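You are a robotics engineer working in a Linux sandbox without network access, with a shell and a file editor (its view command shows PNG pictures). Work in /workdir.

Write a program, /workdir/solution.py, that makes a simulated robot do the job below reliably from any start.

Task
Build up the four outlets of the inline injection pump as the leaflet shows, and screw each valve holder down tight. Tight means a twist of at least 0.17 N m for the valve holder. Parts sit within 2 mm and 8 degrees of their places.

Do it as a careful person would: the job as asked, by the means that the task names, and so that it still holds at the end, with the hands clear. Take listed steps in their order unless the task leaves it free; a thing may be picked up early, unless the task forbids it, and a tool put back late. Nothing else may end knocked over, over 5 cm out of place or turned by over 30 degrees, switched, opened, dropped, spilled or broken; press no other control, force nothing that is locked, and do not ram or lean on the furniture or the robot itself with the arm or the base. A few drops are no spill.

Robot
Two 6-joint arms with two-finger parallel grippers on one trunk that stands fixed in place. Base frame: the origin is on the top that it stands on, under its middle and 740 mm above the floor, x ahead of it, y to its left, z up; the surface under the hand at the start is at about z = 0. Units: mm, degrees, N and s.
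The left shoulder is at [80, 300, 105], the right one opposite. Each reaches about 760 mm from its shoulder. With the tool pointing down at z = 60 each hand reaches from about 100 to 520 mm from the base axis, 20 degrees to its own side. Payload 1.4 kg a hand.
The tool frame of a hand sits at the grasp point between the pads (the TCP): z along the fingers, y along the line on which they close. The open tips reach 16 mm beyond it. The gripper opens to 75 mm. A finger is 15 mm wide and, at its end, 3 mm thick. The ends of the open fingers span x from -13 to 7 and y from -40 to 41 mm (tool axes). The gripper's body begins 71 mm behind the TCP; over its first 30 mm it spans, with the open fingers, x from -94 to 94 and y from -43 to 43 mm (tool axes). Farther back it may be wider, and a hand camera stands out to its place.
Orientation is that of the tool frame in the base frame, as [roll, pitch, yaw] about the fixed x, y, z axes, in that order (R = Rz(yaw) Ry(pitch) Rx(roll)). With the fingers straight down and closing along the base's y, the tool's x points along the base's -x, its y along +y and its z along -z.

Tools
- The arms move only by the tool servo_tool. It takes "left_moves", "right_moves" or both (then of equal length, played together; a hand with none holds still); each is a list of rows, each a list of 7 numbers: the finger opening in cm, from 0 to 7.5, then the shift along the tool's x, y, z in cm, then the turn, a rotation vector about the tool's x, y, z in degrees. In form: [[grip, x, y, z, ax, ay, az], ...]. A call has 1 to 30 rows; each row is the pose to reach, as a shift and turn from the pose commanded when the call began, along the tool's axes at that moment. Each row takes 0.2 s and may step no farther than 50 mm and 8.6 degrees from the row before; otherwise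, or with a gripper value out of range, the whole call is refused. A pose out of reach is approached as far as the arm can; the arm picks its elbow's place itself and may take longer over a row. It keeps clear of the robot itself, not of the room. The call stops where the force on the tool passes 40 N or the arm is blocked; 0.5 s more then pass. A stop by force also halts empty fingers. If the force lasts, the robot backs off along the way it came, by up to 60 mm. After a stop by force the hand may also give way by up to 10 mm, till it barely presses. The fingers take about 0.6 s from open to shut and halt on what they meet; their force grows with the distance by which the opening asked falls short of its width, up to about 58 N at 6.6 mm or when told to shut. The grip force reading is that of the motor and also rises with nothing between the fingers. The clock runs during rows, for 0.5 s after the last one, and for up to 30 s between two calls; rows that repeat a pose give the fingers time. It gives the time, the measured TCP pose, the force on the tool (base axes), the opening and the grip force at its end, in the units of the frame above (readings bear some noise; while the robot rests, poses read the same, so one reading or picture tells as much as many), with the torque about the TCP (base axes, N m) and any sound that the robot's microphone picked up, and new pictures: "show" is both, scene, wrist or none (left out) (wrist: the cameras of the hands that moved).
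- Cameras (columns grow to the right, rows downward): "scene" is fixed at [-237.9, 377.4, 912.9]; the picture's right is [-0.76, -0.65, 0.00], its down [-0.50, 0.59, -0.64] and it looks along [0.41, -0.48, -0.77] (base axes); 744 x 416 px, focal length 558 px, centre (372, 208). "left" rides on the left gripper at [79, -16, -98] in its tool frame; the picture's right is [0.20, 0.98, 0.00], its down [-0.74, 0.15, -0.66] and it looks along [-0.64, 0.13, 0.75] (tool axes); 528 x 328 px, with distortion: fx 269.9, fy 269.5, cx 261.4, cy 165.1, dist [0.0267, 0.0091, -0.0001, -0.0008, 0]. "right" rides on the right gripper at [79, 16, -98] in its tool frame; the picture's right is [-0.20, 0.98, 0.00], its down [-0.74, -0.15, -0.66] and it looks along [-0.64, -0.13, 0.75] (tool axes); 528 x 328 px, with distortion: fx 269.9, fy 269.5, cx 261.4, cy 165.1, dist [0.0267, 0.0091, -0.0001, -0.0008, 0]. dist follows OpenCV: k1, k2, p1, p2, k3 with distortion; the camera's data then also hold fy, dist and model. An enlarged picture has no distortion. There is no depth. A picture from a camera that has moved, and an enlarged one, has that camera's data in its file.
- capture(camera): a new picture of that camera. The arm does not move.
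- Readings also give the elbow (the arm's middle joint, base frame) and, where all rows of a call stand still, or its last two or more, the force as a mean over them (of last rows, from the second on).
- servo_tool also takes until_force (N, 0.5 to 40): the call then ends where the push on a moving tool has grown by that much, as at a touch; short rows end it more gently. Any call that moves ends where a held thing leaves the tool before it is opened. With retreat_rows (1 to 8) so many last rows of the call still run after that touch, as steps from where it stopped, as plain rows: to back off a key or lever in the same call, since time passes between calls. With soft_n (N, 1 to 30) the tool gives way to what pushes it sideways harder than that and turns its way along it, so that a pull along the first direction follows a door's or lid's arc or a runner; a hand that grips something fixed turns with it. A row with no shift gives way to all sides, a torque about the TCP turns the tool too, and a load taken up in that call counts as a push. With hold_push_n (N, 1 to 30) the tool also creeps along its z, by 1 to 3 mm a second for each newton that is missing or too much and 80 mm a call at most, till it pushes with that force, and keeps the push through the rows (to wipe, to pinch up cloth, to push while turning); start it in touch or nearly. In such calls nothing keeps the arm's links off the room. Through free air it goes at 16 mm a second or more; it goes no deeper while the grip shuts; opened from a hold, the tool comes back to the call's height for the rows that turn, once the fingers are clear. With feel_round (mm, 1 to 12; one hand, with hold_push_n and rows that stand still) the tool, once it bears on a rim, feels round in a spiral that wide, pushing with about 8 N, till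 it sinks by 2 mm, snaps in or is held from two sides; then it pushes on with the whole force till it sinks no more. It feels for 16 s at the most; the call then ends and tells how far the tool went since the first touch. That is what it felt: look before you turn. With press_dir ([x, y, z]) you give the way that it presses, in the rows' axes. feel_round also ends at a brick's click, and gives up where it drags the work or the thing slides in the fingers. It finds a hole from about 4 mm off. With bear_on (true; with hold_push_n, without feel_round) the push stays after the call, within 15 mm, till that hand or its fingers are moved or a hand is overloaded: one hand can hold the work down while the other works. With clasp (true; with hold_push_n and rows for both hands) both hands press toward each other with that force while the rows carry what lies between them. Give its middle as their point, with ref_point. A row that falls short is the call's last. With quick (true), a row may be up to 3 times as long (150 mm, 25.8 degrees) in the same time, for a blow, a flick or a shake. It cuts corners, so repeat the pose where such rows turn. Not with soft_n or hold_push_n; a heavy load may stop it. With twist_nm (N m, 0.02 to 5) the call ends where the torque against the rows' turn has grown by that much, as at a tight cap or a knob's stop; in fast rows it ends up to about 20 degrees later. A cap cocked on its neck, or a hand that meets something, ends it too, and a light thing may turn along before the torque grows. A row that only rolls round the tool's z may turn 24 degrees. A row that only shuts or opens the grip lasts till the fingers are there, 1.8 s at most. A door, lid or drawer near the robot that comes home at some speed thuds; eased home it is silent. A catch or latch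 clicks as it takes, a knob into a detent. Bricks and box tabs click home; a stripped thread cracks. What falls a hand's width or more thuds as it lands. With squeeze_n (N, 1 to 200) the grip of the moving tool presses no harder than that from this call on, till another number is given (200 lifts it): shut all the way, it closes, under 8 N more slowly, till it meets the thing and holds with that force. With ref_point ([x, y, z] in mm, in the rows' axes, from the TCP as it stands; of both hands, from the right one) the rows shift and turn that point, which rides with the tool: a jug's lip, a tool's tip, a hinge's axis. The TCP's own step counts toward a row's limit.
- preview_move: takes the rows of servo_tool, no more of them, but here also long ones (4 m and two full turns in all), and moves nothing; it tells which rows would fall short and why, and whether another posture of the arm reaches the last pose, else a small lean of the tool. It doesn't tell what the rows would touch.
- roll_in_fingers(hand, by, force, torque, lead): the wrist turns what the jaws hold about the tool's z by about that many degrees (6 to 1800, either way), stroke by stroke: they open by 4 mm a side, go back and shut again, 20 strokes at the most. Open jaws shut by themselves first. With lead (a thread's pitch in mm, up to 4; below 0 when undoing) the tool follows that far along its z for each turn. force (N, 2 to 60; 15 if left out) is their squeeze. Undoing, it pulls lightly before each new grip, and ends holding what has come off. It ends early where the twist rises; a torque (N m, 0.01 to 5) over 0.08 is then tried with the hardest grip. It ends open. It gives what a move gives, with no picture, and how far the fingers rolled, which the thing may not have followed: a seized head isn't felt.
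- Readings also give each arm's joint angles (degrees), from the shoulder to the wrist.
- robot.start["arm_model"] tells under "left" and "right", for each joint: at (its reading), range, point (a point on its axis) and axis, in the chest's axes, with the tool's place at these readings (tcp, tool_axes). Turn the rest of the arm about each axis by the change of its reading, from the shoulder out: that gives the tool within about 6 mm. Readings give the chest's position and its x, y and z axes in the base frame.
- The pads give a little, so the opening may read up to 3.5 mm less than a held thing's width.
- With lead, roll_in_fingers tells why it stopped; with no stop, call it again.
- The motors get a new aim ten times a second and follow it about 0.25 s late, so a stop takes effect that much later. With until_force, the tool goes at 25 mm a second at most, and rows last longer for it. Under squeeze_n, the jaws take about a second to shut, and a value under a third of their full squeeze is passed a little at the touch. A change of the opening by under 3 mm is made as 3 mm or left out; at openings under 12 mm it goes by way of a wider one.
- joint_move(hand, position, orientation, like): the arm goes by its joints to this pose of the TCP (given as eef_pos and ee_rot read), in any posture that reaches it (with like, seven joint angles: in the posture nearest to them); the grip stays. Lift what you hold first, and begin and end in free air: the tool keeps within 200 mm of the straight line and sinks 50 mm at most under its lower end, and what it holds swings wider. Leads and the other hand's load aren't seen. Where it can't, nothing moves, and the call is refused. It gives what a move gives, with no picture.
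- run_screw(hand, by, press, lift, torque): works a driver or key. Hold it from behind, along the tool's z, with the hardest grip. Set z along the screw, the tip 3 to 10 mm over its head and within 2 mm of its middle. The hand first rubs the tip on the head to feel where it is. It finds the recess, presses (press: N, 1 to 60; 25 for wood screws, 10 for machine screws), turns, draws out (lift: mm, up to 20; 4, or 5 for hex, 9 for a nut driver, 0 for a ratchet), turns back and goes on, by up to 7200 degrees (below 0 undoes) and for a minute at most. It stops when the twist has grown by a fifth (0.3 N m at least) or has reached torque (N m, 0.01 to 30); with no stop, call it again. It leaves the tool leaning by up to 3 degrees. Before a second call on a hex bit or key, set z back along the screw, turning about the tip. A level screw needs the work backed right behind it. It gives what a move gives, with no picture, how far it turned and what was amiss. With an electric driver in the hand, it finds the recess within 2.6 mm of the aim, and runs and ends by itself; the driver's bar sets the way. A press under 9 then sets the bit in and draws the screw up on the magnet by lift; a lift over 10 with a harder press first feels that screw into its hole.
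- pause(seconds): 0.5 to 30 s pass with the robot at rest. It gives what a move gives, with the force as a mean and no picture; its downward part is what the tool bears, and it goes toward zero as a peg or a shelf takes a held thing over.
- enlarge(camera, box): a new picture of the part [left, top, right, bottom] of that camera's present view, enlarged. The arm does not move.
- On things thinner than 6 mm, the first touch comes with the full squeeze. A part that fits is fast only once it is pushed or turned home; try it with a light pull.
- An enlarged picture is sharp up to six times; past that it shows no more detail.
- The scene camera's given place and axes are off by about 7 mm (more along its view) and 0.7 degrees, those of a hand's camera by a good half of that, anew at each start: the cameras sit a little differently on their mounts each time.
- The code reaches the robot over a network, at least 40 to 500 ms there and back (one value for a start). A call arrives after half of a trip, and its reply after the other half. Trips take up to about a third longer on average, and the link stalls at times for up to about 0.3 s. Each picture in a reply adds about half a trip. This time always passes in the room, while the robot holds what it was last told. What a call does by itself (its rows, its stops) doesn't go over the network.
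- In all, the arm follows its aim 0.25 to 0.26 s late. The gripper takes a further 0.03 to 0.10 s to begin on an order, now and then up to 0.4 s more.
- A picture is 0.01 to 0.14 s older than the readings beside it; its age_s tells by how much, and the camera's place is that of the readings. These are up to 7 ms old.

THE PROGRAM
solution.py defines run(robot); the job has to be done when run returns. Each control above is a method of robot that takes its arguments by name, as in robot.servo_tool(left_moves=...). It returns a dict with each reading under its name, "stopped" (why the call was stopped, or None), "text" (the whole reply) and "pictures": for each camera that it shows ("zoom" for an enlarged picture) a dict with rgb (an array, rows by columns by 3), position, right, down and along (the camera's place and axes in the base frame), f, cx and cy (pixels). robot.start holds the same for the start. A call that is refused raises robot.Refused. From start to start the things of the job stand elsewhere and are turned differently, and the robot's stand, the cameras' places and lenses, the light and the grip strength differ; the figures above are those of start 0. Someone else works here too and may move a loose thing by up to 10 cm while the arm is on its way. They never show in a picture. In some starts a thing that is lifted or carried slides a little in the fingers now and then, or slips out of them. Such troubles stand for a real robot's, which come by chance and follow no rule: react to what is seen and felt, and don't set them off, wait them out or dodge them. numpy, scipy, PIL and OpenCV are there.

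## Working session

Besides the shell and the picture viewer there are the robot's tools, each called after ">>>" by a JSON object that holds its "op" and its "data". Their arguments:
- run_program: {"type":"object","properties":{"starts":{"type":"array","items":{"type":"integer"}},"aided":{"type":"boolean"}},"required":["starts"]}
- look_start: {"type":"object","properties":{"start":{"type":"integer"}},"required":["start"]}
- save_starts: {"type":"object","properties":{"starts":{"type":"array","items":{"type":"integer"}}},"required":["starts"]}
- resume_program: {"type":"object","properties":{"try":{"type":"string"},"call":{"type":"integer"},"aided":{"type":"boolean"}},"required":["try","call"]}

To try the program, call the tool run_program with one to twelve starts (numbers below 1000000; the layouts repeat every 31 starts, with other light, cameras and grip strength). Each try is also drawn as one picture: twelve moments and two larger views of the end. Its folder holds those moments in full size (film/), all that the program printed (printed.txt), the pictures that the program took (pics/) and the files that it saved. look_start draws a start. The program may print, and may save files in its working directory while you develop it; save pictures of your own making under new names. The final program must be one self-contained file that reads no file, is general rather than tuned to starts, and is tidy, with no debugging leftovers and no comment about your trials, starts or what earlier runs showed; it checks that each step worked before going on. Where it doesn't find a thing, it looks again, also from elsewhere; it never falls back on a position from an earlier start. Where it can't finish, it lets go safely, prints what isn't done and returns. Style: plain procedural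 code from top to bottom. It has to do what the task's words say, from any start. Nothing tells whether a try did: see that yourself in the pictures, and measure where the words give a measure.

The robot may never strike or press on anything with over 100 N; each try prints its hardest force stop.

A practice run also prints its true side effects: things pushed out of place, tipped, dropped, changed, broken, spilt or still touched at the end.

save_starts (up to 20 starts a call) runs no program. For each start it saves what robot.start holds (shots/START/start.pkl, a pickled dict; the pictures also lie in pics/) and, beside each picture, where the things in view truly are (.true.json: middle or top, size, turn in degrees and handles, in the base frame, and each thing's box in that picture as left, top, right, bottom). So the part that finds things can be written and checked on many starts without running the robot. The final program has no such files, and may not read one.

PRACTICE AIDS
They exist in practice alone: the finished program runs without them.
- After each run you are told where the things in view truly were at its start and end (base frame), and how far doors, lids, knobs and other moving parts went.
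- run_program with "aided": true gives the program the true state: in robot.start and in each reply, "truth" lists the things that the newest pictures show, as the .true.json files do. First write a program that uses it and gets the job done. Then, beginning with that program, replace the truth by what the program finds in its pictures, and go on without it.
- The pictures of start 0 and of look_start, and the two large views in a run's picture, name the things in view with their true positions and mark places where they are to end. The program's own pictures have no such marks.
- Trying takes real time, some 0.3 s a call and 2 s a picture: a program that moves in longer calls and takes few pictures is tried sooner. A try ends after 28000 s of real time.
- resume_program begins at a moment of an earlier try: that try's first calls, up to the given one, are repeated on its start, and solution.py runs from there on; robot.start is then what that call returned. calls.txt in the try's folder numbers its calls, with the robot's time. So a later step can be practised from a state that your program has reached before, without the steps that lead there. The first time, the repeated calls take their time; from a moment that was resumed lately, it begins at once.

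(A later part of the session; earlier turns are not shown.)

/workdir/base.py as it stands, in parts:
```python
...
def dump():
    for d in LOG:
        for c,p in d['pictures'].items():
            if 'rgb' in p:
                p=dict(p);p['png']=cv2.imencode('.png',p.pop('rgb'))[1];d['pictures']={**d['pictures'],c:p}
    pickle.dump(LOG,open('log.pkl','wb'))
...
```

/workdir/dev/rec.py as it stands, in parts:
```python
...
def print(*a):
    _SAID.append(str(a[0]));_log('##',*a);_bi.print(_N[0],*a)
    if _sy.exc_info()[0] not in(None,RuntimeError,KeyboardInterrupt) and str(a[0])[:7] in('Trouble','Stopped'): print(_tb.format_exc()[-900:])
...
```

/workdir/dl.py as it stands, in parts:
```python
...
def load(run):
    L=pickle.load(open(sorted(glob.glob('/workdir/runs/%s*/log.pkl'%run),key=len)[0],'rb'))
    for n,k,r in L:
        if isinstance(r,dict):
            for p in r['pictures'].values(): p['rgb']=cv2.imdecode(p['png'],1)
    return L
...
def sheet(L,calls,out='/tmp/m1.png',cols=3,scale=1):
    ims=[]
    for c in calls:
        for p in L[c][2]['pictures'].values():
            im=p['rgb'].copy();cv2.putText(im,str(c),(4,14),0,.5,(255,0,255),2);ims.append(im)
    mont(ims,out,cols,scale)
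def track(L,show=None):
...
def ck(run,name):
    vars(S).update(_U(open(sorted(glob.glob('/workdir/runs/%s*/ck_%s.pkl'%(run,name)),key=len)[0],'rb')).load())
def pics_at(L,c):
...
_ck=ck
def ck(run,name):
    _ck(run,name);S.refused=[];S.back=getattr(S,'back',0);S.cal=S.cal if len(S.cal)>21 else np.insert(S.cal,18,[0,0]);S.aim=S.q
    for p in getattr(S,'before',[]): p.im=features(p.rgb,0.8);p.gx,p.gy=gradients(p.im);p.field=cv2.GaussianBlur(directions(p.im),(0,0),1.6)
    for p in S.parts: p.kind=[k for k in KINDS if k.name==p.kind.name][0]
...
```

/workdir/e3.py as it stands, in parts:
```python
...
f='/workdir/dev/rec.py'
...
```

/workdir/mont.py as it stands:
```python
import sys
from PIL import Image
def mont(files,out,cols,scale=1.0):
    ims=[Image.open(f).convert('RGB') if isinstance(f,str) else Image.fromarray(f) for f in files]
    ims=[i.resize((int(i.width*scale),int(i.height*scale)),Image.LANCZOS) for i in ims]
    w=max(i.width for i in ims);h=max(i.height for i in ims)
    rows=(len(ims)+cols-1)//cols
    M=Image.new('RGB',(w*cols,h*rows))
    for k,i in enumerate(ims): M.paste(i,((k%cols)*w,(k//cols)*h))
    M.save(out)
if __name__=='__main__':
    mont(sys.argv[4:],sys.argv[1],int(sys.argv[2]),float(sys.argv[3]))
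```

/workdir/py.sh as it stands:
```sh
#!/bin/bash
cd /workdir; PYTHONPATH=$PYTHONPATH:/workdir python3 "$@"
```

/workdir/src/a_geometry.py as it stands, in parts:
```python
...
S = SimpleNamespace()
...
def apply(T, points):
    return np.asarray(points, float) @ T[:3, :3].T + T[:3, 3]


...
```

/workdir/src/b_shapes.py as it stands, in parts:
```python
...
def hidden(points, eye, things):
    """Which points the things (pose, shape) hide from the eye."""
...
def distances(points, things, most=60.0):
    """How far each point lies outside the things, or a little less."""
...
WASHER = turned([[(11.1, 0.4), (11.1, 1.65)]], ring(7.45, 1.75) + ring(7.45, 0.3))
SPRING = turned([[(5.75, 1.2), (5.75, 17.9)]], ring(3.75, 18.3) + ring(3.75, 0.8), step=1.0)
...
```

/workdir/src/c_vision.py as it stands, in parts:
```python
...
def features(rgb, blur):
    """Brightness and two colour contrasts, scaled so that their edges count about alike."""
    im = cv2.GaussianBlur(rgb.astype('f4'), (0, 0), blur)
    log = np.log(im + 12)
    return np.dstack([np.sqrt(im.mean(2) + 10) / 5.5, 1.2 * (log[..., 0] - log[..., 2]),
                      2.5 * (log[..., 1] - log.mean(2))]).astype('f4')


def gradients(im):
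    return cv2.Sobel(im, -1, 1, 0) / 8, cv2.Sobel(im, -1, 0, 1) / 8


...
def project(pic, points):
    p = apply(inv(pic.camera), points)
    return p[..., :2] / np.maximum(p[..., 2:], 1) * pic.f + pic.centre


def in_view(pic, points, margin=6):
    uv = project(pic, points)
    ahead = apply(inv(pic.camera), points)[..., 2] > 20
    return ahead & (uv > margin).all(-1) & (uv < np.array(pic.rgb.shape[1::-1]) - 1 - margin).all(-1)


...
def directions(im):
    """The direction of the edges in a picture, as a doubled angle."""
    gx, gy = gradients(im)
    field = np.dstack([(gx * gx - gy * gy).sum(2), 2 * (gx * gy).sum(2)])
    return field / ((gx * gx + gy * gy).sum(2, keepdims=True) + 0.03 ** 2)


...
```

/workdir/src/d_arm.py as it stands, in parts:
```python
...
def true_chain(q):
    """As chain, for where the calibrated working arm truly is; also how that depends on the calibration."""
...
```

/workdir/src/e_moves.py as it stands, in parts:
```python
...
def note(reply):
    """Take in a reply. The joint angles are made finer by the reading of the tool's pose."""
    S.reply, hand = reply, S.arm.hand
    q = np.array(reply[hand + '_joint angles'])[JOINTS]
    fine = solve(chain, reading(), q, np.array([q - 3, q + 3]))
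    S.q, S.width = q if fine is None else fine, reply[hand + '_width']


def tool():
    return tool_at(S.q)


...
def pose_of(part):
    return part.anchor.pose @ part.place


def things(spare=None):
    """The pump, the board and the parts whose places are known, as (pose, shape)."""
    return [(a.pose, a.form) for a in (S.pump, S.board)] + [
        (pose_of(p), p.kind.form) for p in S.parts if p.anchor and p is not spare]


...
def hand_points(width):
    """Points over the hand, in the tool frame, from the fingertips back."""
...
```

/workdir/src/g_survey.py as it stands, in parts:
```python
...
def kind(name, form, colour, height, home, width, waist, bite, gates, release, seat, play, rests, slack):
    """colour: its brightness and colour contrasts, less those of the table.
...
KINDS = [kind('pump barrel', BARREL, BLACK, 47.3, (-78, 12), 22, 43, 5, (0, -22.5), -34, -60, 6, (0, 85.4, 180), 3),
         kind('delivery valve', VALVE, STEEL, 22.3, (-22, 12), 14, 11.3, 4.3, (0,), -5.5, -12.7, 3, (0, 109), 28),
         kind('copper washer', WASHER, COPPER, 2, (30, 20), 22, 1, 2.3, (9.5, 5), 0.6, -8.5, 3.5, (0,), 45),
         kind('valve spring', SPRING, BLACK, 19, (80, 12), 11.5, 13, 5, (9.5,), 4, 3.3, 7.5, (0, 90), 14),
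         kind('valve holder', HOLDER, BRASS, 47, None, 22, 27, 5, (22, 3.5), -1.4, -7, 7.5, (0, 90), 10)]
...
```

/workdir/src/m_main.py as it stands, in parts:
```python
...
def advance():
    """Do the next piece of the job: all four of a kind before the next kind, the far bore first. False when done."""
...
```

View /tmp/m1.png

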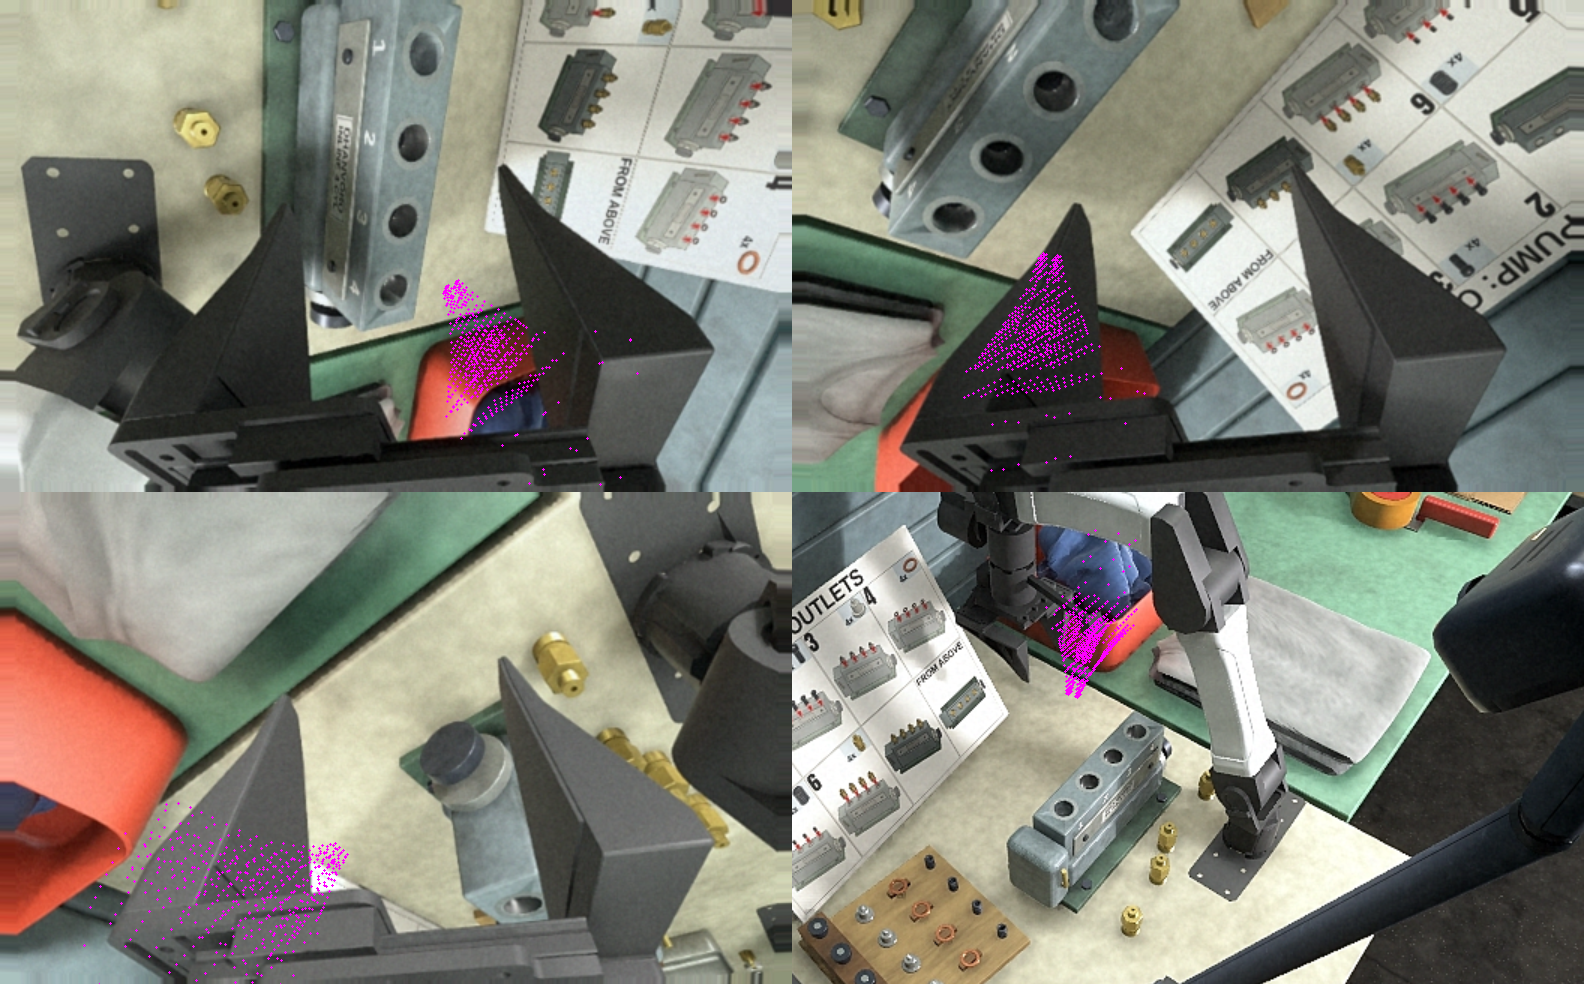

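```bash
cd /workdir && awk '$1>=985 && $1<=1140' runs/044_start5/detail.txt | cut -c1-170; ls runs/044_start5/ck_* | tr '\n' ' '
```

```text
 989 PLAN valve holder bore 1 (135.7 -481.4 0.4 lean 0 head 45) ('tilt', 30, 'yaw', -60, 22) cpu 3.6
 993     watch [ 1.7 -0.8 -0.9  0.1 -0.1 -0.7] 0.78 472 err [-24.4   0.9 -38.5  -0.3   0.   -0.1]
 998     watch [-0.8  0.3 -0.1  0.1  0.2 -0.2] 0.77 484 err [-0.7  0.2  0.6 -0.1  0.  -0.1]
1003     watch [-0.3 -0.4  0.1  0.1  0.  -0.2] 0.78 484 err [-0.5 -0.5 -0.2  0.2  0.   0.1]
1005     watch [ 0.3 -0.2 -0.1  0.   0.1  0.5] 0.76 392 err [-0.8  0.3  0.1  0.1 -0.  -0.2]
1006   taken [-0.5 -0.  -0.4  0.2  0.1  0.3] 21.8
1014     foot [ 0.4  0.  24.6] held [ 0.2 -0.  -0.1  0.1  0.1  0.3] 0.75 [0.0, -1.4, 0.4] 21.5
1016     foot [-0.8 -0.8 18.1] held [ 0.2 -0.  -0.1  0.1  0.3  0.2] 0.74 [-0.3, -0.9, 0.2] 21.5
1020     foot [1.2 0.2 6.7] held [ 0.1 -0.  -0.1  0.1  0.4  0.1] 0.73 [-0.4, -0.5, -1.9] 21.5
1023     foot [-0.2  0.3  5.4] held [ 0.1  0.  -0.1  0.1  0.4  0.3] 0.71 [-0.3, -0.8, -0.8] 21.5
1025     foot [-0.9 -0.2  1.1] held [-0.  -0.  -0.1  0.1  0.5  0.1] 0.72 [-0.3, -1.4, 1.0] 21.5
1027     turn 120 [ -1.9 -24.6] Mz 0.0 [-0.7, -0.7, -2.4] 21.5
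1028 ck
1031    holder [ -1.7 -24.5]
1034     turn 111 [ -2.1 -14.7] Mz 0.04 [-1.1, -1.8, 5.0] 21.8
1037    holder [ -2.2 -15.2]
1040     turn 120 [ -2.7 -14.9] Mz 0.06 [0.2, -1.1, 2.7] 21.8
1044     turn 120 [ -3.2 -14.7] Mz 0.04 [0.4, -1.2, 1.0] 21.8
1048     turn 120 [ -3.7 -15.2] Mz 0.04 [1.3, -0.2, 0.5] 21.8
1052     turn 120 [ -4.2 -15.3] Mz 0.06 [0.3, 0.4, 0.1] 21.8
1055    holder [ -4.2 -15.3]
1058     turn 120 [ -4.7 -14.5] Mz 0.07 [2.1, 0.9, -0.7] 21.8
1062     turn 121 [ -5.2 -15.1] Mz 0.04 [0.7, -1.0, 4.5] 21.8
1066     turn 120 [ -5.7 -15.1] Mz 0.02 [1.2, -2.0, -0.6] 21.8
1070     turn 120 [ -6.2 -15. ] Mz 0.04 [0.0, -2.0, 0.8] 21.8
1074     turn 120 [ -6.7 -14.9] Mz 0.04 [-0.1, -0.2, 0.4] 21.8
1077    holder [ -6.5 -15.1]
1080     turn 120 [ -7.  -13.8] Mz 0.15 [-0.7, 0.9, -0.5] 21.8
1081     turn 5 [ -7.  -17.8] Mz 0.31 [-1.2, -0.2, 0.2] 21.8
1085    [stopped: stopped in row 3 (right hand): the torque grew by the amount asked; the commanded pose is now the measured one]
1085     turn 117 [-7.  97.4] Mz -0.14 [1.1, 0.0, 2.0] 21.8
1086     turn 5 [-7.  95.8] Mz 0.38 [1.5, 0.1, 4.3] 21.8
1087     turn 5 [-7.  92.4] Mz 0.47 [-0.5, -1.2, 4.0] 21.8
1089   TIGHT 1 1774.1
1089 ck
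1093     sits [-0.4 -0.2  0.4 -0.7  1.1  0. ] 0.15 194
1093   NOT SITTING valve spring 0 clock 1780.3
1093 ck
1093   examine [ 225. -416.  125.]
1103     identify valve spring (200.8 -405.0 131.9 lean 90 head -31) 0.5 cpu 1.0
1103 ## examined [ 225. -416.  125.] ('valve spring', '(200.8 -405.0 131.9 lean 90 head -31)', None)
1103 ## Trouble: a valve spring does not sit in bore 1.
1103 ck
1103 RECOVER [ 287. -428.  170.]
1104 ck
1107 PLAN valve spring bore 0 (200.8 -405.0 131.9 lean 90 head -31) ('tilt', -55, 'yaw', -180, 11.5) cpu 1.8
1111     watch [-0.9  0.9 -0.2 -0.  -0.  -1.3] 0.68 196 err [ -9.6   1.1 -14.2   0.1   0.5  -0.4]
1115     watch [-0.5  0.  -0.1  0.1  0.2  0. ] 0.49 182 err [ 0.4 -0.9  0.1  0.   0.1  0.3]
1117     watch [-0.9  1.8  0.9  0.1  0.1  2.5] 0.59 90 err [ 0.  -0.2  0.6 -0.1  0.   0.2]
1118   taken [1.4 1.5 2.1 2.6 0.1 0.2] 10.4
1128     foot [ 1.4  0.2 11.2] held [-0.7 -0.2  0.2 -0.2 -0.5 -0. ] 0.77 [-0.1, 0.0, 0.8] 10.4
1133     foot [-0.7 -0.1 11.3] held [-0.6 -0.2  0.3 -0.5 -0.5 -0. ] 0.78 [-0.5, -0.2, -0.7] 10.4
1135     foot [-0.2 -0.6  5.9] held [-0.4 -0.2  0.5 -0.5 -2.5  0. ] 0.84 [0.2, -0.5, 0.8] 10.4
1138 ck
runs/044_start5/ck_1028.pkl runs/044_start5/ck_1089.pkl runs/044_start5/ck_1103.pkl runs/044_start5/ck_1104.pkl runs/044_start5/ck_1138.pkl runs/044_start5/ck_1142.pkl runs/044_start5/ck_1180.pkl runs/044_start5/ck_123.pkl runs/044_start5/ck_1240.pkl runs/044_start5/ck_127.pkl runs/044_start5/ck_171.pkl runs/044_start5/ck_175.pkl runs/044_start5/ck_215.pkl runs/044_start5/ck_219.pkl runs/044_start5/ck_249.pkl runs/044_start5/ck_253.pkl runs/044_start5/ck_282.pkl runs/044_start5/ck_286.pkl runs/044_start5/ck_315.pkl runs/044_start5/ck_319.pkl runs/044_start5/ck_351.pkl runs/044_start5/ck_355.pkl runs/044_start5/ck_384.pkl runs/044_start5/ck_388.pkl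 runs/044_start5/ck_426.pkl runs/044_start5/ck_431.pkl runs/044_start5/ck_462.pkl runs/044_start5/ck_466.pkl runs/044_start5/ck_506.pkl runs/044_start5/ck_510.pkl runs/044_start5/ck_543.pkl runs/044_start5/ck_547.pkl runs/044_start5/ck_578.pkl runs/044_start5/ck_583.pkl runs/044_start5/ck_613.pkl runs/044_start5/ck_617.pkl runs/044_start5/ck_642.pkl runs/044_start5/ck_646.pkl runs/044_start5/ck_683.pkl runs/044_start5/ck_697.pkl runs/044_start5/ck_736.pkl runs/044_start5/ck_747.pkl runs/044_start5/ck_804.pkl runs/044_start5/ck_867.pkl runs/044_start5/ck_91.pkl runs/044_start5/ck_911.pkl runs/044_start5/ck_971.pkl runs/044_start5/ck_e1093.pkl runs/044_start5/ck_e54.pkl runs/044_start5/ck_e64.pkl runs/044_start5/ck_e687.pkl runs/044_start5/ck_e73.pkl runs/044_start5/ck_e738.pkl runs/044_start5/ck_e82.pkl 
```

```bash
cd /workdir && cat > /tmp/a.py <<'E'
from dl import *
L=load('044_start5')
sheet(L,[c for c in range(1007,1092) if L[c][2]['pictures'].get('right') is not None][:12],'/tmp/m1.png',3,1)
tr=track(L)
ck('044_start5','1028')
sp=[p for p in S.parts if p.bore==0 and p.kind.form is SPRING][0]
for i,q0,qs,q1 in tr:
    if 1005<i<1092:
        w=L[i][2]['right_width']
        d=[distances(apply(true_chain(q)[0],hand_points(w)),[(pose_of(sp),SPRING)]).min() for q in qs]
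        print(i,len(qs),w,round(min(d),1),end=' | ')
E
./py.sh /tmp/a.py
```

```text
1006 2 21.8 43.4 | 1008 14 21.5 29.5 | 1009 6 21.5 29.5 | 1011 6 21.5 29.4 | 1012 6 21.5 29.6 | 1015 6 21.5 28.7 | 1017 8 21.5 27.3 | 1018 6 21.5 27.4 | 1021 6 21.5 26.6 | 1024 5 21.5 26.7 | 1026 3 21.5 26.6 | 1027 18 21.5 20.4 | 1028 3 32.6 23.4 | 1029 5 32.6 24.6 | 1030 24 32.6 20.0 | 1032 6 32.6 21.0 | 1033 3 21.8 26.5 | 1034 16 21.8 22.7 | 1035 3 32.6 30.5 | 1036 24 32.6 19.4 | 1038 6 32.6 20.1 | 1039 3 21.8 25.7 | 1040 18 21.8 23.2 | 1041 3 32.6 31.3 | 1042 24 32.6 19.6 | 1043 3 21.8 25.2 | 1044 18 21.8 23.0 | 1045 3 32.6 31.1 | 1046 24 32.6 19.7 | 1047 3 21.8 25.4 | 1048 18 21.8 23.1 | 1049 3 32.6 31.1 | 1050 24 32.6 20.0 | 1051 3 21.8 25.7 | 1052 18 21.8 23.1 | 1053 3 32.6 31.0 | 1054 24 32.6 19.8 | 1056 6 32.6 20.4 | 1057 3 21.8 26.0 | 1058 18 21.8 23.5 | 1059 3 32.6 31.5 | 1060 24 32.6 20.0 | 1061 3 21.8 25.8 | 1062 18 21.8 23.5 | 1063 3 32.6 31.3 | 1064 24 32.6 19.3 | 1065 3 21.8 26.4 | 1066 18 21.8 23.9 | 1067 3 32.6 31.7 | 1068 24 32.6 19.1 | 1069 3 21.8 26.5 | 1070 18 21.8 24.0 | 1071 3 32.6 31.8 | 1072 24 32.6 19.2 | 1073 3 21.8 26.0 | 1074 18 21.8 24.1 | 1075 3 32.6 31.6 | 1076 24 32.6 19.1 | 1078 6 32.6 20.5 | 1079 3 21.8 25.9 | 1080 18 21.8 23.5 | 1081 1 21.8 30.3 | 1082 3 32.6 30.0 | 1083 24 32.6 18.0 | 1084 3 21.8 25.7 | 1085 17 21.8 23.3 | 1086 1 21.8 25.1 | 1087 1 21.8 24.1 | 1088 3 32.9 19.4 | 1089 4 32.9 19.8 | 1091 16 32.9 30.6 | 
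```

View /tmp/m1.png

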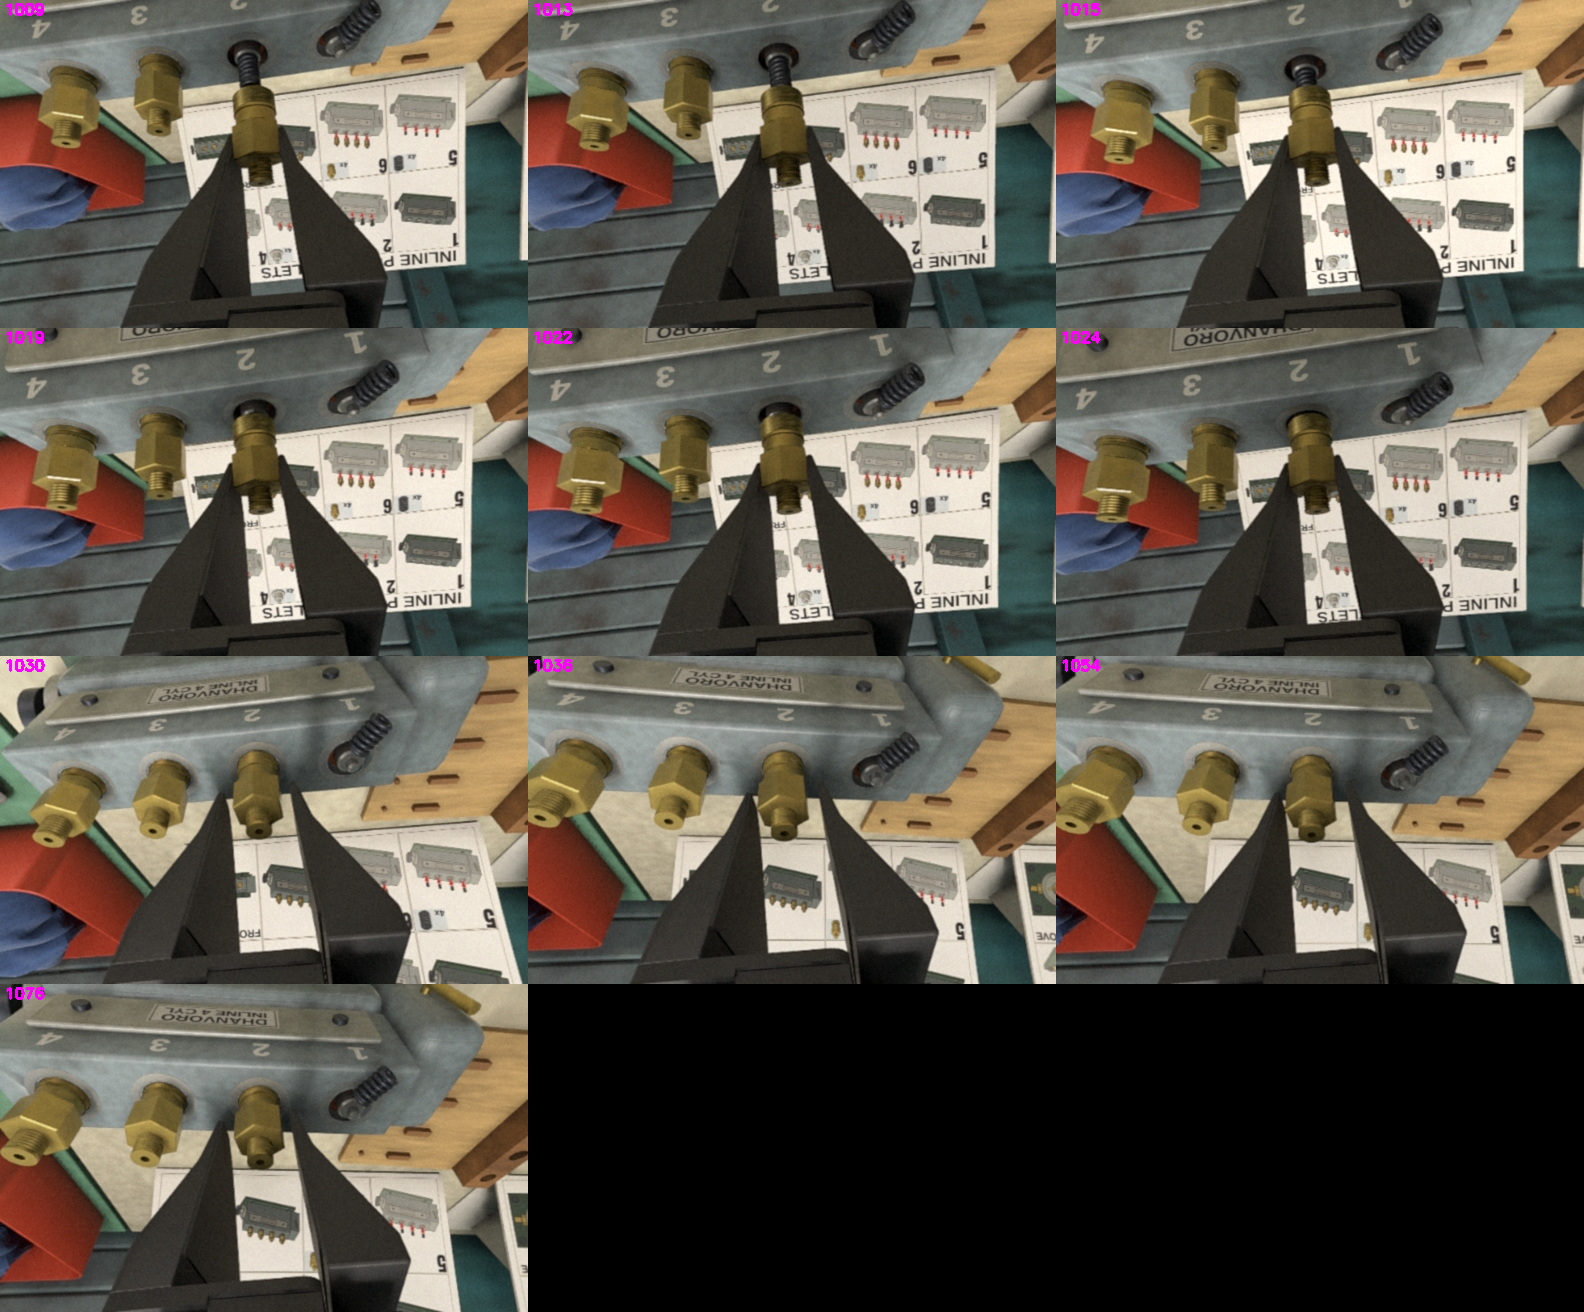

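```bash
cd /workdir && awk '$1>=612 && $1<=990' runs/044_start5/detail.txt | grep -v 'turn\|watch' | cut -c1-170; cat > /tmp/a.py <<'E'
from dl import *
L=load('044_start5')
ck('044_start5','1028')
sp=[p for p in S.parts if p.bore==0 and p.kind.form is SPRING][0]
ims=[]
for c in range(620,1010):
    if L[c][2]['pictures'].get('right') is not None:
        pic=pics_at(L,c)[0]
        P=apply(pose_of(sp),(0,0,8))
        if in_view(pic,P,25) and not hidden(P[None],pic.camera[:3,3],pic.cover)[0]:
            u=project(pic,P).astype(int)
            im=cv2.copyMakeBorder(pic.rgb,50,50,50,50,0)[u[1]:u[1]+100,u[0]:u[0]+100]
            im=cv2.resize(im,None,fx=2,fy=2);cv2.putText(im,str(c),(4,14),0,.5,(255,0,255),2);ims.append(im)
mont(ims,'/tmp/m1.png',8,1)
E
./py.sh /tmp/a.py
```

```text
 613 ck
 617     sits [-0.7  0.7  1.4  0.2  0.2 -0. ] 0.75 196
 617   SITS valve spring 2 clock 944.2
 617 ck
 617 PLAN valve spring bore 1 (346.5 -319.8 11.8 lean 0 head -94) ('tilt', 4, 'yaw', 90, 11.5) cpu 0.8
 629   taken [-0.3 -0.1 -0.3 -0.2  0.   0.2] 10.7
 637     foot [-0.3  0.4 11.8] held [ 0.5 -0.2 -0.6  0.   1.8 -0. ] 0.51 [0.3, -0.6, 0.2] 10.7
 639     foot [ 0.3 -0.6  6. ] held [ 0.5 -0.1 -0.6  0.1  0.4  0. ] 0.53 [-0.3, -0.1, 0.0] 10.7
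 642 ck
 646     sits [-1.1 -0.1 -0.6  0.3  2.3  0. ] 0.6 196
 646   SITS valve spring 1 clock 983.3
 646 ck
 646 PLAN valve spring bore 0 (391.3 -322.7 11.8 lean 0 head -94) ('tilt', 4, 'yaw', 30, 11.5) cpu 0.8
 651      locate parts board 0 [-0.9 -0.2  1.8 -0.2  0.2  0. ] 0.9 317
 659   taken [ 0.4 -0.1  0.1 -0.2  0.1  0.1] 10.4
 667     foot [-0.6  0.4 12.2] held [ 0.2 -0.2 -0.3  0.3  2.3 -0. ] 0.47 [-0.7, -0.3, -0.2] 10.4
 669     HOLD CHANGED [-2.6  0.2 -1.7  1.5 12.1  0.6] [ 0.1 -0.3  0.1  0.3  1.1 -0. ] 0.45
 669     foot [-1.6 -2.2  3.8] held [ 0.1 -0.3  0.1  0.3  1.1 -0. ] 0.45 [-0.3, 0.1, -0.7] 10.4
 674     HOLD CHANGED [ 4.3 -0.7 -0.5 -1.1 -4.8  0.6] [ 0.   0.2  0.   0.3  0.5 -0. ] 0.17
 674     foot [ 2.3  4.1 11.2] held [ 0.   0.2  0.   0.3  0.5 -0. ] 0.17 [1.9, 0.5, -0.4] 10.4
 678     foot [-0.   0.5 11.8] held [ 0.2 -0.2 -0.4 -0.2  1.1  0. ] 0.44 [-0.1, 0.2, -0.6] 10.4
 680     foot [-1.  -0.8  6. ] held [ 0.1 -0.1 -0.3  0.1  0.9 -0. ] 0.58 [1.2, -0.5, 0.1] 10.4
 683 ck
 687     sits [-0.3 -0.1 -0.2 -0.7  1.3 -0. ] 0.15 194
 687   NOT SITTING valve spring 0 clock 1034.2
 687 ck
 687   examine [ 225. -416.  126.]
 697     identify valve spring (225.3 -414.6 128.6 lean 0 head -90) 0.42 cpu 0.9
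 697 ## examined [ 225. -416.  126.] ('valve spring', '(225.3 -415.8 128.8 lean 0 head -90)', 0)
 697 ck
 702     sits [-0.3  0.   1.1  0.3 -0.5 -0. ] 0.74 196
 702   SITS valve spring 3 clock 1066.0
 724 PLAN valve holder bore 3 (111.5 -434.0 1.0 lean 0 head 2) ('tilt', 16, 'yaw', -120, 22) cpu 5.0
 736 ## Trouble: a valve holder is not where it was.
 736 ck
 736 RECOVER [ 112. -437.   24.]
 738 ck
 738   examine [ 110. -434.   23.]
 747     identify valve holder (112.7 -432.9 -1.0 lean 0 head 1) 0.73 cpu 3.0
 747 ## examined [ 110. -434.   23.] ('valve holder', '(112.7 -432.9 -1.0 lean 0 head 1)', None)
 747 ck
 751     sits [-0.3  0.   1.   0.3 -0.7 -0. ] 0.72 196
 751   SITS valve spring 3 clock 1119.6
 768 PLAN valve holder bore 3 (112.7 -432.9 0.0 lean 0 head 1) ('tilt', 16, 'yaw', 0, 22) cpu 5.9
 782   taken [ 0.4 -0.2  0.2 -0.2 -0.1 -0.2] 21.8
 790     foot [ 0.6 -0.6 25.1] held [ 0.3 -0.1 -0.4  0.1  0.7  0.1] 0.75 [-0.1, -0.3, 0.1] 21.8
 794     foot [ 0.   0.3 25. ] held [ 0.4 -0.1 -0.4  0.   0.7  0. ] 0.74 [0.0, 0.1, -0.9] 21.8
 796     foot [-1.6 -0.7 17.7] held [ 0.3 -0.1 -0.3 -0.   0.7  0.1] 0.72 [0.3, -0.8, -0.2] 21.8
 799     foot [ 0.3 -0.6  5.2] held [ 0.2 -0.  -0.2  0.1  0.7  0.1] 0.7 [1.3, -1.1, 0.2] 21.8
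 801     foot [ 0.   0.  -0.7] held [ 0.4 -0.  -0.5 -0.   0.5  0.3] 0.67 [0.8, -1.1, -1.5] 21.8
 804 ck
 807    holder [ -1.6 -37.1]
 813    holder [ -1.9 -27.7]
 832    holder [ -3.9 -27.4]
 854    holder [ -6.3 -28.1]
 863    [stopped: stopped in row 3 (right hand): the torque grew by the amount asked; the commanded pose is now the measured one]
 867   TIGHT 3 1338.9
 867 ck
 871     sits [-0.9  0.3 -0.3  1.1  1.2  0. ] 0.65 196
 871   SITS valve spring 2 clock 1347.1
 879 PLAN valve holder bore 2 (81.3 -493.6 0.8 lean 0 head 11) ('tilt', 12, 'yaw', -120, 22) cpu 1.6
 890   taken [-0.9 -0.  -0.   0.3  0.4  0.3] 21.8
 898     foot [ 0.6 -0.6 24.4] held [ 0.1 -0.  -0.1 -0.   0.4 -0.1] 0.74 [1.0, 1.0, -0.8] 21.8
 901     foot [ 0.2  0.8 25.1] held [ 0.1 -0.  -0.1 -0.   0.3 -0.1] 0.73 [0.3, -0.4, -0.3] 21.8
 903     foot [-1.3 -0.4 18.1] held [-0.  -0.  -0.1 -0.1  0.3 -0.2] 0.73 [0.8, -0.1, -0.1] 21.8
 906     foot [ 0.2 -0.1  6.3] held [-0.1  0.  -0.  -0.   0.4 -0.1] 0.71 [-1.4, 0.7, -1.0] 21.8
 908     foot [0.3 0.2 0.6] held [-0.1  0.   0.  -0.   0.3 -0.2] 0.73 [0.4, 0.1, 0.4] 21.8
 911 ck
 914    holder [ -1.7 -32.2]
 920    holder [ -2.1 -22.4]
 938    holder [ -4.1 -22.6]
 960    holder [ -6.5 -23. ]
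 967    [stopped: stopped in row 4 (right hand): the torque grew by the amount asked; the commanded pose is now the measured one]
 971   TIGHT 2 1550.7
 971 ck
 975     sits [-1.1 -0.1 -0.6  0.1  2.3  0. ] 0.64 196
 975   SITS valve spring 1 clock 1557.8
 989 PLAN valve holder bore 1 (135.7 -481.4 0.4 lean 0 head 45) ('tilt', 30, 'yaw', -60, 22) cpu 3.6
```

View /tmp/m1.png

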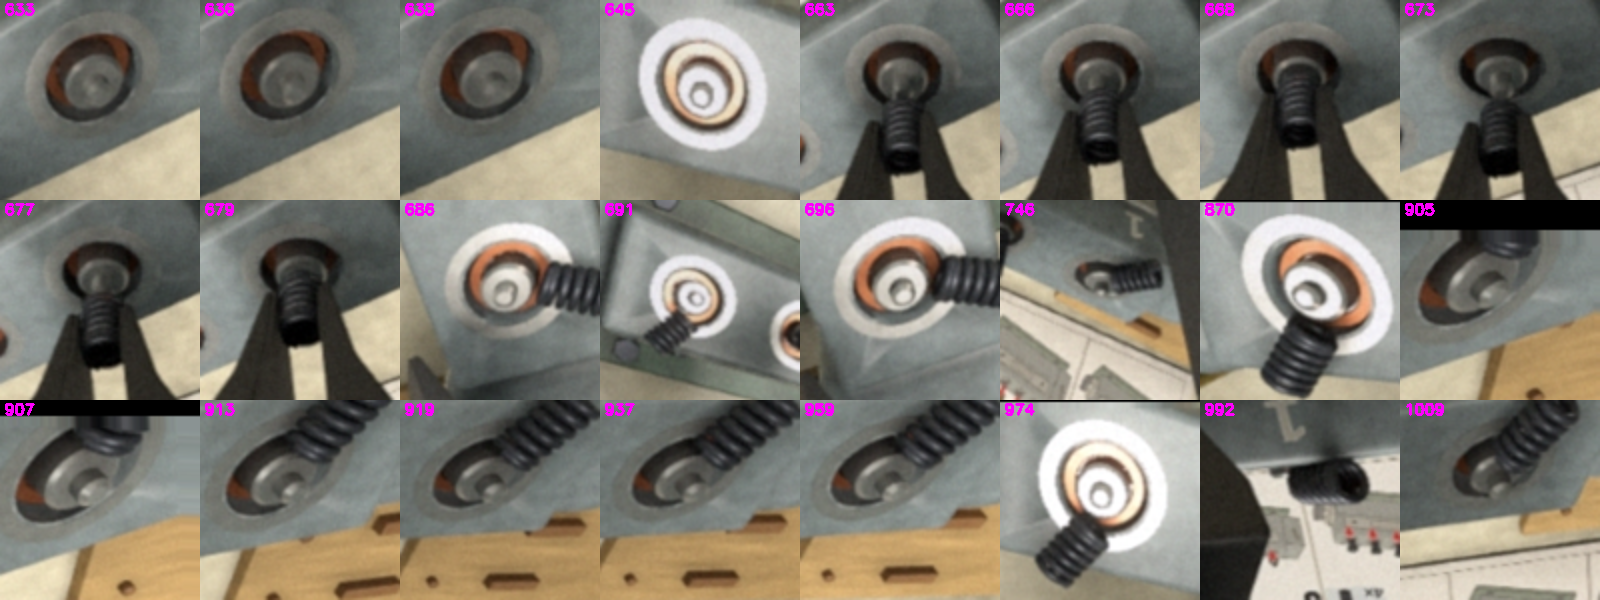

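```bash
cd /workdir && for d in runs/04[0-4]* runs/033*; do awk -v d=$d '/PLAN/{k=$3" "$4} /HOLD CHANGED/{print d,k,$0}' $d/detail.txt; done | cut -c1-170; echo; for d in runs/044*; do awk '/PLAN/{k=$3"_"$4} /foot/{for(i=1;i<=NF;i++) if($i ~ /^0\.[0-9]+$/ && $(i+1) ~ /^\[/ && $(i-1) ~ /\]$/) print k,$i}' $d/detail.txt; done | python3 -c "
import sys,collections,numpy as np
d=collections.defaultdict(list)
for l in sys.stdin: a,b=l.split();d[a].append(float(b))
for k,v in d.items(): print(k,len(v),np.percentile(v,[0,2,10,25,50,90]).round(2))"; ls runs/0[34]*/log.pkl
```

```text
runs/044_start0 pump barrel  156     HOLD CHANGED [-0.9  0.5  0.7  0.3  0.4  0. ] [-0.6  0.2  0.7  0.3  0.4  0. ] 0.74
runs/044_start0 pump barrel  238     HOLD CHANGED [-0.5  0.   0.9 -0.2  0.2 -0. ] [-0.4  0.1  0.9 -0.2  0.2 -0. ] 0.75
runs/044_start0 delivery valve  338     HOLD CHANGED [-0.6  0.1  0.8 -0.1  0.1  0. ] [-0.6  0.2  0.8 -0.1  0.1  0. ] 0.57
runs/044_start0 copper washer  437     HOLD CHANGED [ 0.4 -0.1 -0.9  0.1  0.1 -0. ] [ 0.4 -0.1 -0.9  0.1  0.1 -0. ] 0.92
runs/044_start1 pump barrel  202     HOLD CHANGED [-1.8  0.2  0.5  0.1  1.6  0. ] [-0.6  0.1  0.4  0.1  1.6  0. ] 0.72
runs/044_start1 delivery valve  273     HOLD CHANGED [-2.5 -0.4 -4.4 -2.   3.2  2.6] [ 0.  -0.3 -0.3 -0.4  0.7  0. ] 0.05
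runs/044_start1 delivery valve  277     HOLD CHANGED [ 2.   0.1 -1.1  1.  -2.2  0. ] [ 1.5 -0.1 -1.2  1.  -2.2  0. ] 0.52
runs/044_start11 pump barrel  173     HOLD CHANGED [-1.4  0.3  0.5  0.2  0.8  0. ] [-0.8  0.1  0.5  0.2  0.8  0. ] 0.69
runs/044_start11 pump barrel  249     HOLD CHANGED [ 2.4 -0.3 -0.8  0.1 -0.8 -0.1] [ 1.8 -0.4 -0.8  0.1 -0.8 -0.1] 0.74
runs/044_start11 delivery valve  330     HOLD CHANGED [ 0.5 -0.1 -1.   0.3  0.5 -0. ] [ 0.6 -0.1 -1.   0.3  0.5 -0. ] 0.49
runs/044_start11 copper washer  523     HOLD CHANGED [ 0.3 -0.1 -1.   0.3 -0.1 -0. ] [ 0.3 -0.1 -1.   0.3 -0.1 -0. ] 0.88
runs/044_start14 pump barrel  220     HOLD CHANGED [-1.4 -0.2  0.7 -0.3  1.  -0. ] [-0.6  0.   0.7 -0.3  1.  -0. ] 0.75
runs/044_start14 delivery valve  301     HOLD CHANGED [-0.4  0.1  0.9 -0.1 -0.5 -0. ] [-0.5  0.1  0.9 -0.1 -0.5 -0. ] 0.77
runs/044_start14 delivery valve  335     HOLD CHANGED [-0.4  0.   0.9 -0.4 -0.7 -0. ] [-0.5  0.1  0.9 -0.4 -0.7 -0. ] 0.55
runs/044_start14 delivery valve  363     HOLD CHANGED [-0.4  0.1  0.8 -0.2 -0.7 -0. ] [-0.5  0.1  0.8 -0.2 -0.7 -0. ] 0.59
runs/044_start14 copper washer  481     HOLD CHANGED [ 0.4 -0.1 -0.9  0.   0.3 -0. ] [ 0.4 -0.1 -0.9  0.   0.3 -0. ] 0.92
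runs/044_start14 copper washer  524     HOLD CHANGED [ 0.5 -0.1 -1.   0.1  0.4 -0. ] [ 0.5 -0.1 -1.   0.1  0.4 -0. ] 0.92
runs/044_start14 valve spring  612     HOLD CHANGED [ 0.1 -0.  -5.   0.3  1.  -0.3] [-0.1 -0.1 -0.3  0.  -0.2  0. ] 0.36
runs/044_start14 valve holder  788     HOLD CHANGED [-3.7  0.1 -5.2  0.2  2.2 -0.3] [-1.  -0.1  0.3 -0.5 -0.2  0.1] 0.27
runs/044_start5 pump barrel  115     HOLD CHANGED [-1.5 -0.3  0.6 -0.5  1.1 -0. ] [-0.6  0.1  0.6 -0.5  1.1 -0. ] 0.67
runs/044_start5 pump barrel  148     HOLD CHANGED [-1.1  0.2 -1.6  0.3  1.8 -0. ] [ 0.3  0.  -1.7  0.3  1.8 -0. ] 0.74
runs/044_start5 delivery valve  312     HOLD CHANGED [-1.4  0.2  0.6  0.1  2.5 -0. ] [-0.9  0.2  0.6  0.1  2.5 -0. ] 0.44
runs/044_start5 delivery valve  348     HOLD CHANGED [-0.4  0.1  0.9 -0.2 -0.5 -0. ] [-0.5  0.2  0.9 -0.2 -0.5 -0. ] 0.51
runs/044_start5 copper washer  412     HOLD CHANGED [ 0.5 -0.2 -1.1  0.3  0.2 -0.1] [ 0.5 -0.2 -1.1  0.3  0.2 -0.1] 0.91
runs/044_start5 valve spring  669     HOLD CHANGED [-2.6  0.2 -1.7  1.5 12.1  0.6] [ 0.1 -0.3  0.1  0.3  1.1 -0. ] 0.45
runs/044_start5 valve spring  674     HOLD CHANGED [ 4.3 -0.7 -0.5 -1.1 -4.8  0.6] [ 0.   0.2  0.   0.3  0.5 -0. ] 0.17
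runs/044_start6 copper washer  562     HOLD CHANGED [ 0.6 -0.1 -1.1  0.3  4.4 -0.1] [ 0.7 -0.1 -1.1  0.3  4.4 -0.1] 0.9
runs/044_start6 copper washer  615     HOLD CHANGED [ 0.5 -0.  -1.   0.3  0.4 -0. ] [ 0.5 -0.  -1.   0.3  0.4 -0. ] 0.91
runs/044_start7 pump barrel  198     HOLD CHANGED [ 2.5 -0.7 -0.3 -0.8 -3.  -0.1] [ 0.2 -0.1 -0.4 -0.8 -3.  -0.1] 0.79
runs/044_start7 pump barrel  235     HOLD CHANGED [-0.3 -0.1 -2.5 -0.1  0.3 -0.1] [-0.1  0.  -2.5 -0.1  0.3 -0.1] 0.77
runs/044_start7 delivery valve  320     HOLD CHANGED [-1.3  0.3  0.6  0.4  2.8  0. ] [-0.8  0.2  0.6  0.4  2.8  0. ] 0.62
runs/044_start7 valve holder  880     HOLD CHANGED [ 0.7  0.  -3.3  0.1 -0.9  0.2] [-0.  -0.1 -0.9  1.   3.9 -0.1] 0.37
runs/044_start8 pump barrel  137     HOLD CHANGED [-0.6 -0.5 -3.2 -0.6  0.7 -1. ] [-0.4 -0.2 -0.5 -0.4 -1.1  0. ] 0.29
runs/044_start8 pump barrel  214     HOLD CHANGED [-0.7 -0.4 -1.4 -0.5  0.9 -0. ] [-0.  -0.  -1.4 -0.5  0.9 -0. ] 0.8
runs/044_start8 copper washer  450     HOLD CHANGED [ 0.4 -0.2 -1.   0.3 -0.6 -0. ] [ 0.4 -0.2 -1.   0.3 -0.6 -0. ] 0.9
runs/044_start8 copper washer  489     HOLD CHANGED [ 0.5 -0.1 -1.   0.1  0.5 -0. ] [ 0.5 -0.1 -1.   0.1  0.5 -0. ] 0.92
runs/033_start0 pump barrel  133     HOLD CHANGED [-1.4  0.3  0.6  0.2  1.1 -0. ] [-0.6  0.2  0.6  0.2  1.1 -0. ] 0.72
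runs/033_start0 pump barrel  161     HOLD CHANGED [-2.   0.6  1.3  0.3  0.7 -0. ] [-1.5  0.4  1.3  0.3  0.7 -0. ] 0.77
runs/033_start0 pump barrel  193     HOLD CHANGED [-0.7 -0.5  0.9 -0.7  0.4 -0. ] [-0.4  0.1  0.9 -0.7  0.4 -0. ] 0.67
runs/033_start0 copper washer  402     HOLD CHANGED [ 0.4 -0.2 -0.9  0.1 -0.5 -0. ] [ 0.4 -0.2 -0.9  0.1 -0.5 -0. ] 0.91
runs/033_start1 delivery valve  257     HOLD CHANGED [-0.4  0.1  0.8 -0.4 -0.8 -0. ] [-0.5  0.1  0.8 -0.4 -0.8 -0. ] 0.68
runs/033_start1 delivery valve  383     HOLD CHANGED [-1.   0.4  1.4  0.1  0.5  0. ] [-0.9  0.4  1.4  0.1  0.5  0. ] 0.55
runs/033_start5 valve spring  491     HOLD CHANGED [-1.3  0.2  0.4  0.4  3.3 -0. ] [-0.5  0.1  0.3  0.4  3.3 -0. ] 0.73
runs/033_start5 valve holder  806     HOLD CHANGED [ 0.9  0.1 -2.3  0.2 -1.2  0.3] [ 0.1 -0.  -1.   0.7  2.5 -0. ] 0.44
runs/033_start7 delivery valve  262     HOLD CHANGED [-0.8  0.4  1.   0.7  0.9  0. ] [-0.6  0.3  1.   0.7  0.9  0. ] 0.7
runs/033_start7 delivery valve  330     HOLD CHANGED [-0.4  0.1  0.9 -0.1 -0.4  0. ] [-0.5  0.1  0.9 -0.1 -0.4  0. ] 0.5

pump_barrel 156 [0.6  0.66 0.68 0.72 0.74 0.79]
delivery_valve 73 [0.36 0.38 0.44 0.49 0.52 0.67]
copper_washer 143 [0.85 0.87 0.89 0.9  0.91 0.93]
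valve_spring 79 [0.17 0.39 0.47 0.52 0.61 0.75]
valve_holder 152 [0.06 0.11 0.71 0.73 0.76 0.8 ]
runs/030_start11/log.pkl
runs/030_start3/log.pkl
runs/031_start3/log.pkl
runs/032_start3/log.pkl
runs/033_start0/log.pkl
runs/033_start1/log.pkl
runs/033_start5/log.pkl
runs/033_start7/log.pkl
runs/035_start0/log.pkl
runs/035_start10/log.pkl
runs/035_start11/log.pkl
runs/035_start12/log.pkl
runs/035_start13/log.pkl
runs/035_start14/log.pkl
runs/035_start8/log.pkl
runs/035_start9/log.pkl
runs/036_start1/log.pkl
runs/036_start13/log.pkl
runs/036_start14/log.pkl
runs/036_start4/log.pkl
runs/037_start14/log.pkl
runs/038_start0/log.pkl
runs/038_start11/log.pkl
runs/038_start14/log.pkl
runs/038_start15/log.pkl
runs/038_start2/log.pkl
runs/038_start3/log.pkl
runs/038_start4/log.pkl
runs/038_start6/log.pkl
runs/039_start0/log.pkl
runs/039_start11/log.pkl
runs/039_start31/log.pkl
runs/039_start42/log.pkl
runs/040_start11/log.pkl
runs/041_start0/log.pkl
runs/042_start11/log.pkl
runs/043_start0/log.pkl
runs/044_start0/log.pkl
runs/044_start1/log.pkl
runs/044_start11/log.pkl
runs/044_start14/log.pkl
runs/044_start5/log.pkl
runs/044_start6/log.pkl
runs/044_start7/log.pkl
runs/044_start8/log.pkl
```

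```bash
cd /workdir && nproc && cat > rp.py <<'E'
"replay logged replies through the present code"
from dl import *
import dl
class Out(BaseException): pass
class Replay:
    def __init__(s,L,n): s.L=L;s.n=n;s.start=L[0][2]
    def __getattr__(s,name):
        def g(**k):
            s.n+=1
            if s.n>=len(s.L) or s.L[s.n][0]!=name: raise Out((s.n,name))
            return s.L[s.n][2]
        return g
def cks(run): return sorted(int(f.split('ck_')[1][:-4]) for f in glob.glob('/workdir/runs/%s/ck_[0-9]*.pkl'%run))
def goto(run,L,n):
    dl._ck(run,str(n));S.robot=Replay(L,n);k=n
    while 'right_eef_pos' not in L[k][2]: k-=1
    note(L[k][2])
    p=S.lens;p.im=features(p.rgb,0.8)
def wake():
    for p in S.before: p.im=features(p.rgb,0.8);p.gx,p.gy=gradients(p.im);p.field=cv2.GaussianBlur(directions(p.im),(0,0),1.6)
E
cat > t60.py <<'E'
from rp import *
import sys,copy
run=sys.argv[1];L=load(run);out=[]
old=dl.check_hold
def hook(pics):
    k=S.held.kind
    if k.form is not WASHER:
        out.append(dict(run=run,n=S.robot.n,kind=KINDS.index(k),hold=S.hold,tool=tool(),things=[(T,[n for n in('PUMP','BOARD','BARREL','VALVE','WASHER','SPRING','HOLDER') if vars(dl)[n] is f][0]) for T,f in things()],
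          pics=[SimpleNamespace(**{a:b for a,b in vars(p).items() if a not in('im','gx','gy','field','cover')}) for p in pics]))
    old(pics)
    if k.form is not WASHER: out[-1]['after']=S.hold
dl.check_hold=hook
for n in cks(run):
    goto(run,L,n)
    if hasattr(S,'_at'): continue
    if not S.held and any(p.bore is not None and not p.done for p in S.parts): continue
    try: dl.advance()
    except Out as e: print(run,n,'out',e)
    except Exception as e: print(run,n,repr(e))
pickle.dump(out,open('/tmp/hold_%s.pkl'%run,'wb'));print(run,len(out))
E
export OMP_NUM_THREADS=1 OPENBLAS_NUM_THREADS=1; time (ls -d runs/044* | xargs -n1 basename | xargs -P4 -n1 ./py.sh t60.py)
```

```text
2
044_start14 77
044_start1 75
044_start0 70
044_start11 994 RuntimeError('the arm has been stopped on its way')
044_start11 59
044_start6 426 RuntimeError('a copper washer has slipped out of the fingers')
044_start6 37
044_start5 697 RuntimeError('a valve holder is not where it was')
044_start5 51
044_start7 72
044_start8 76
real	7m34.858s
user	14m10.616s
sys	0m12.642s
```

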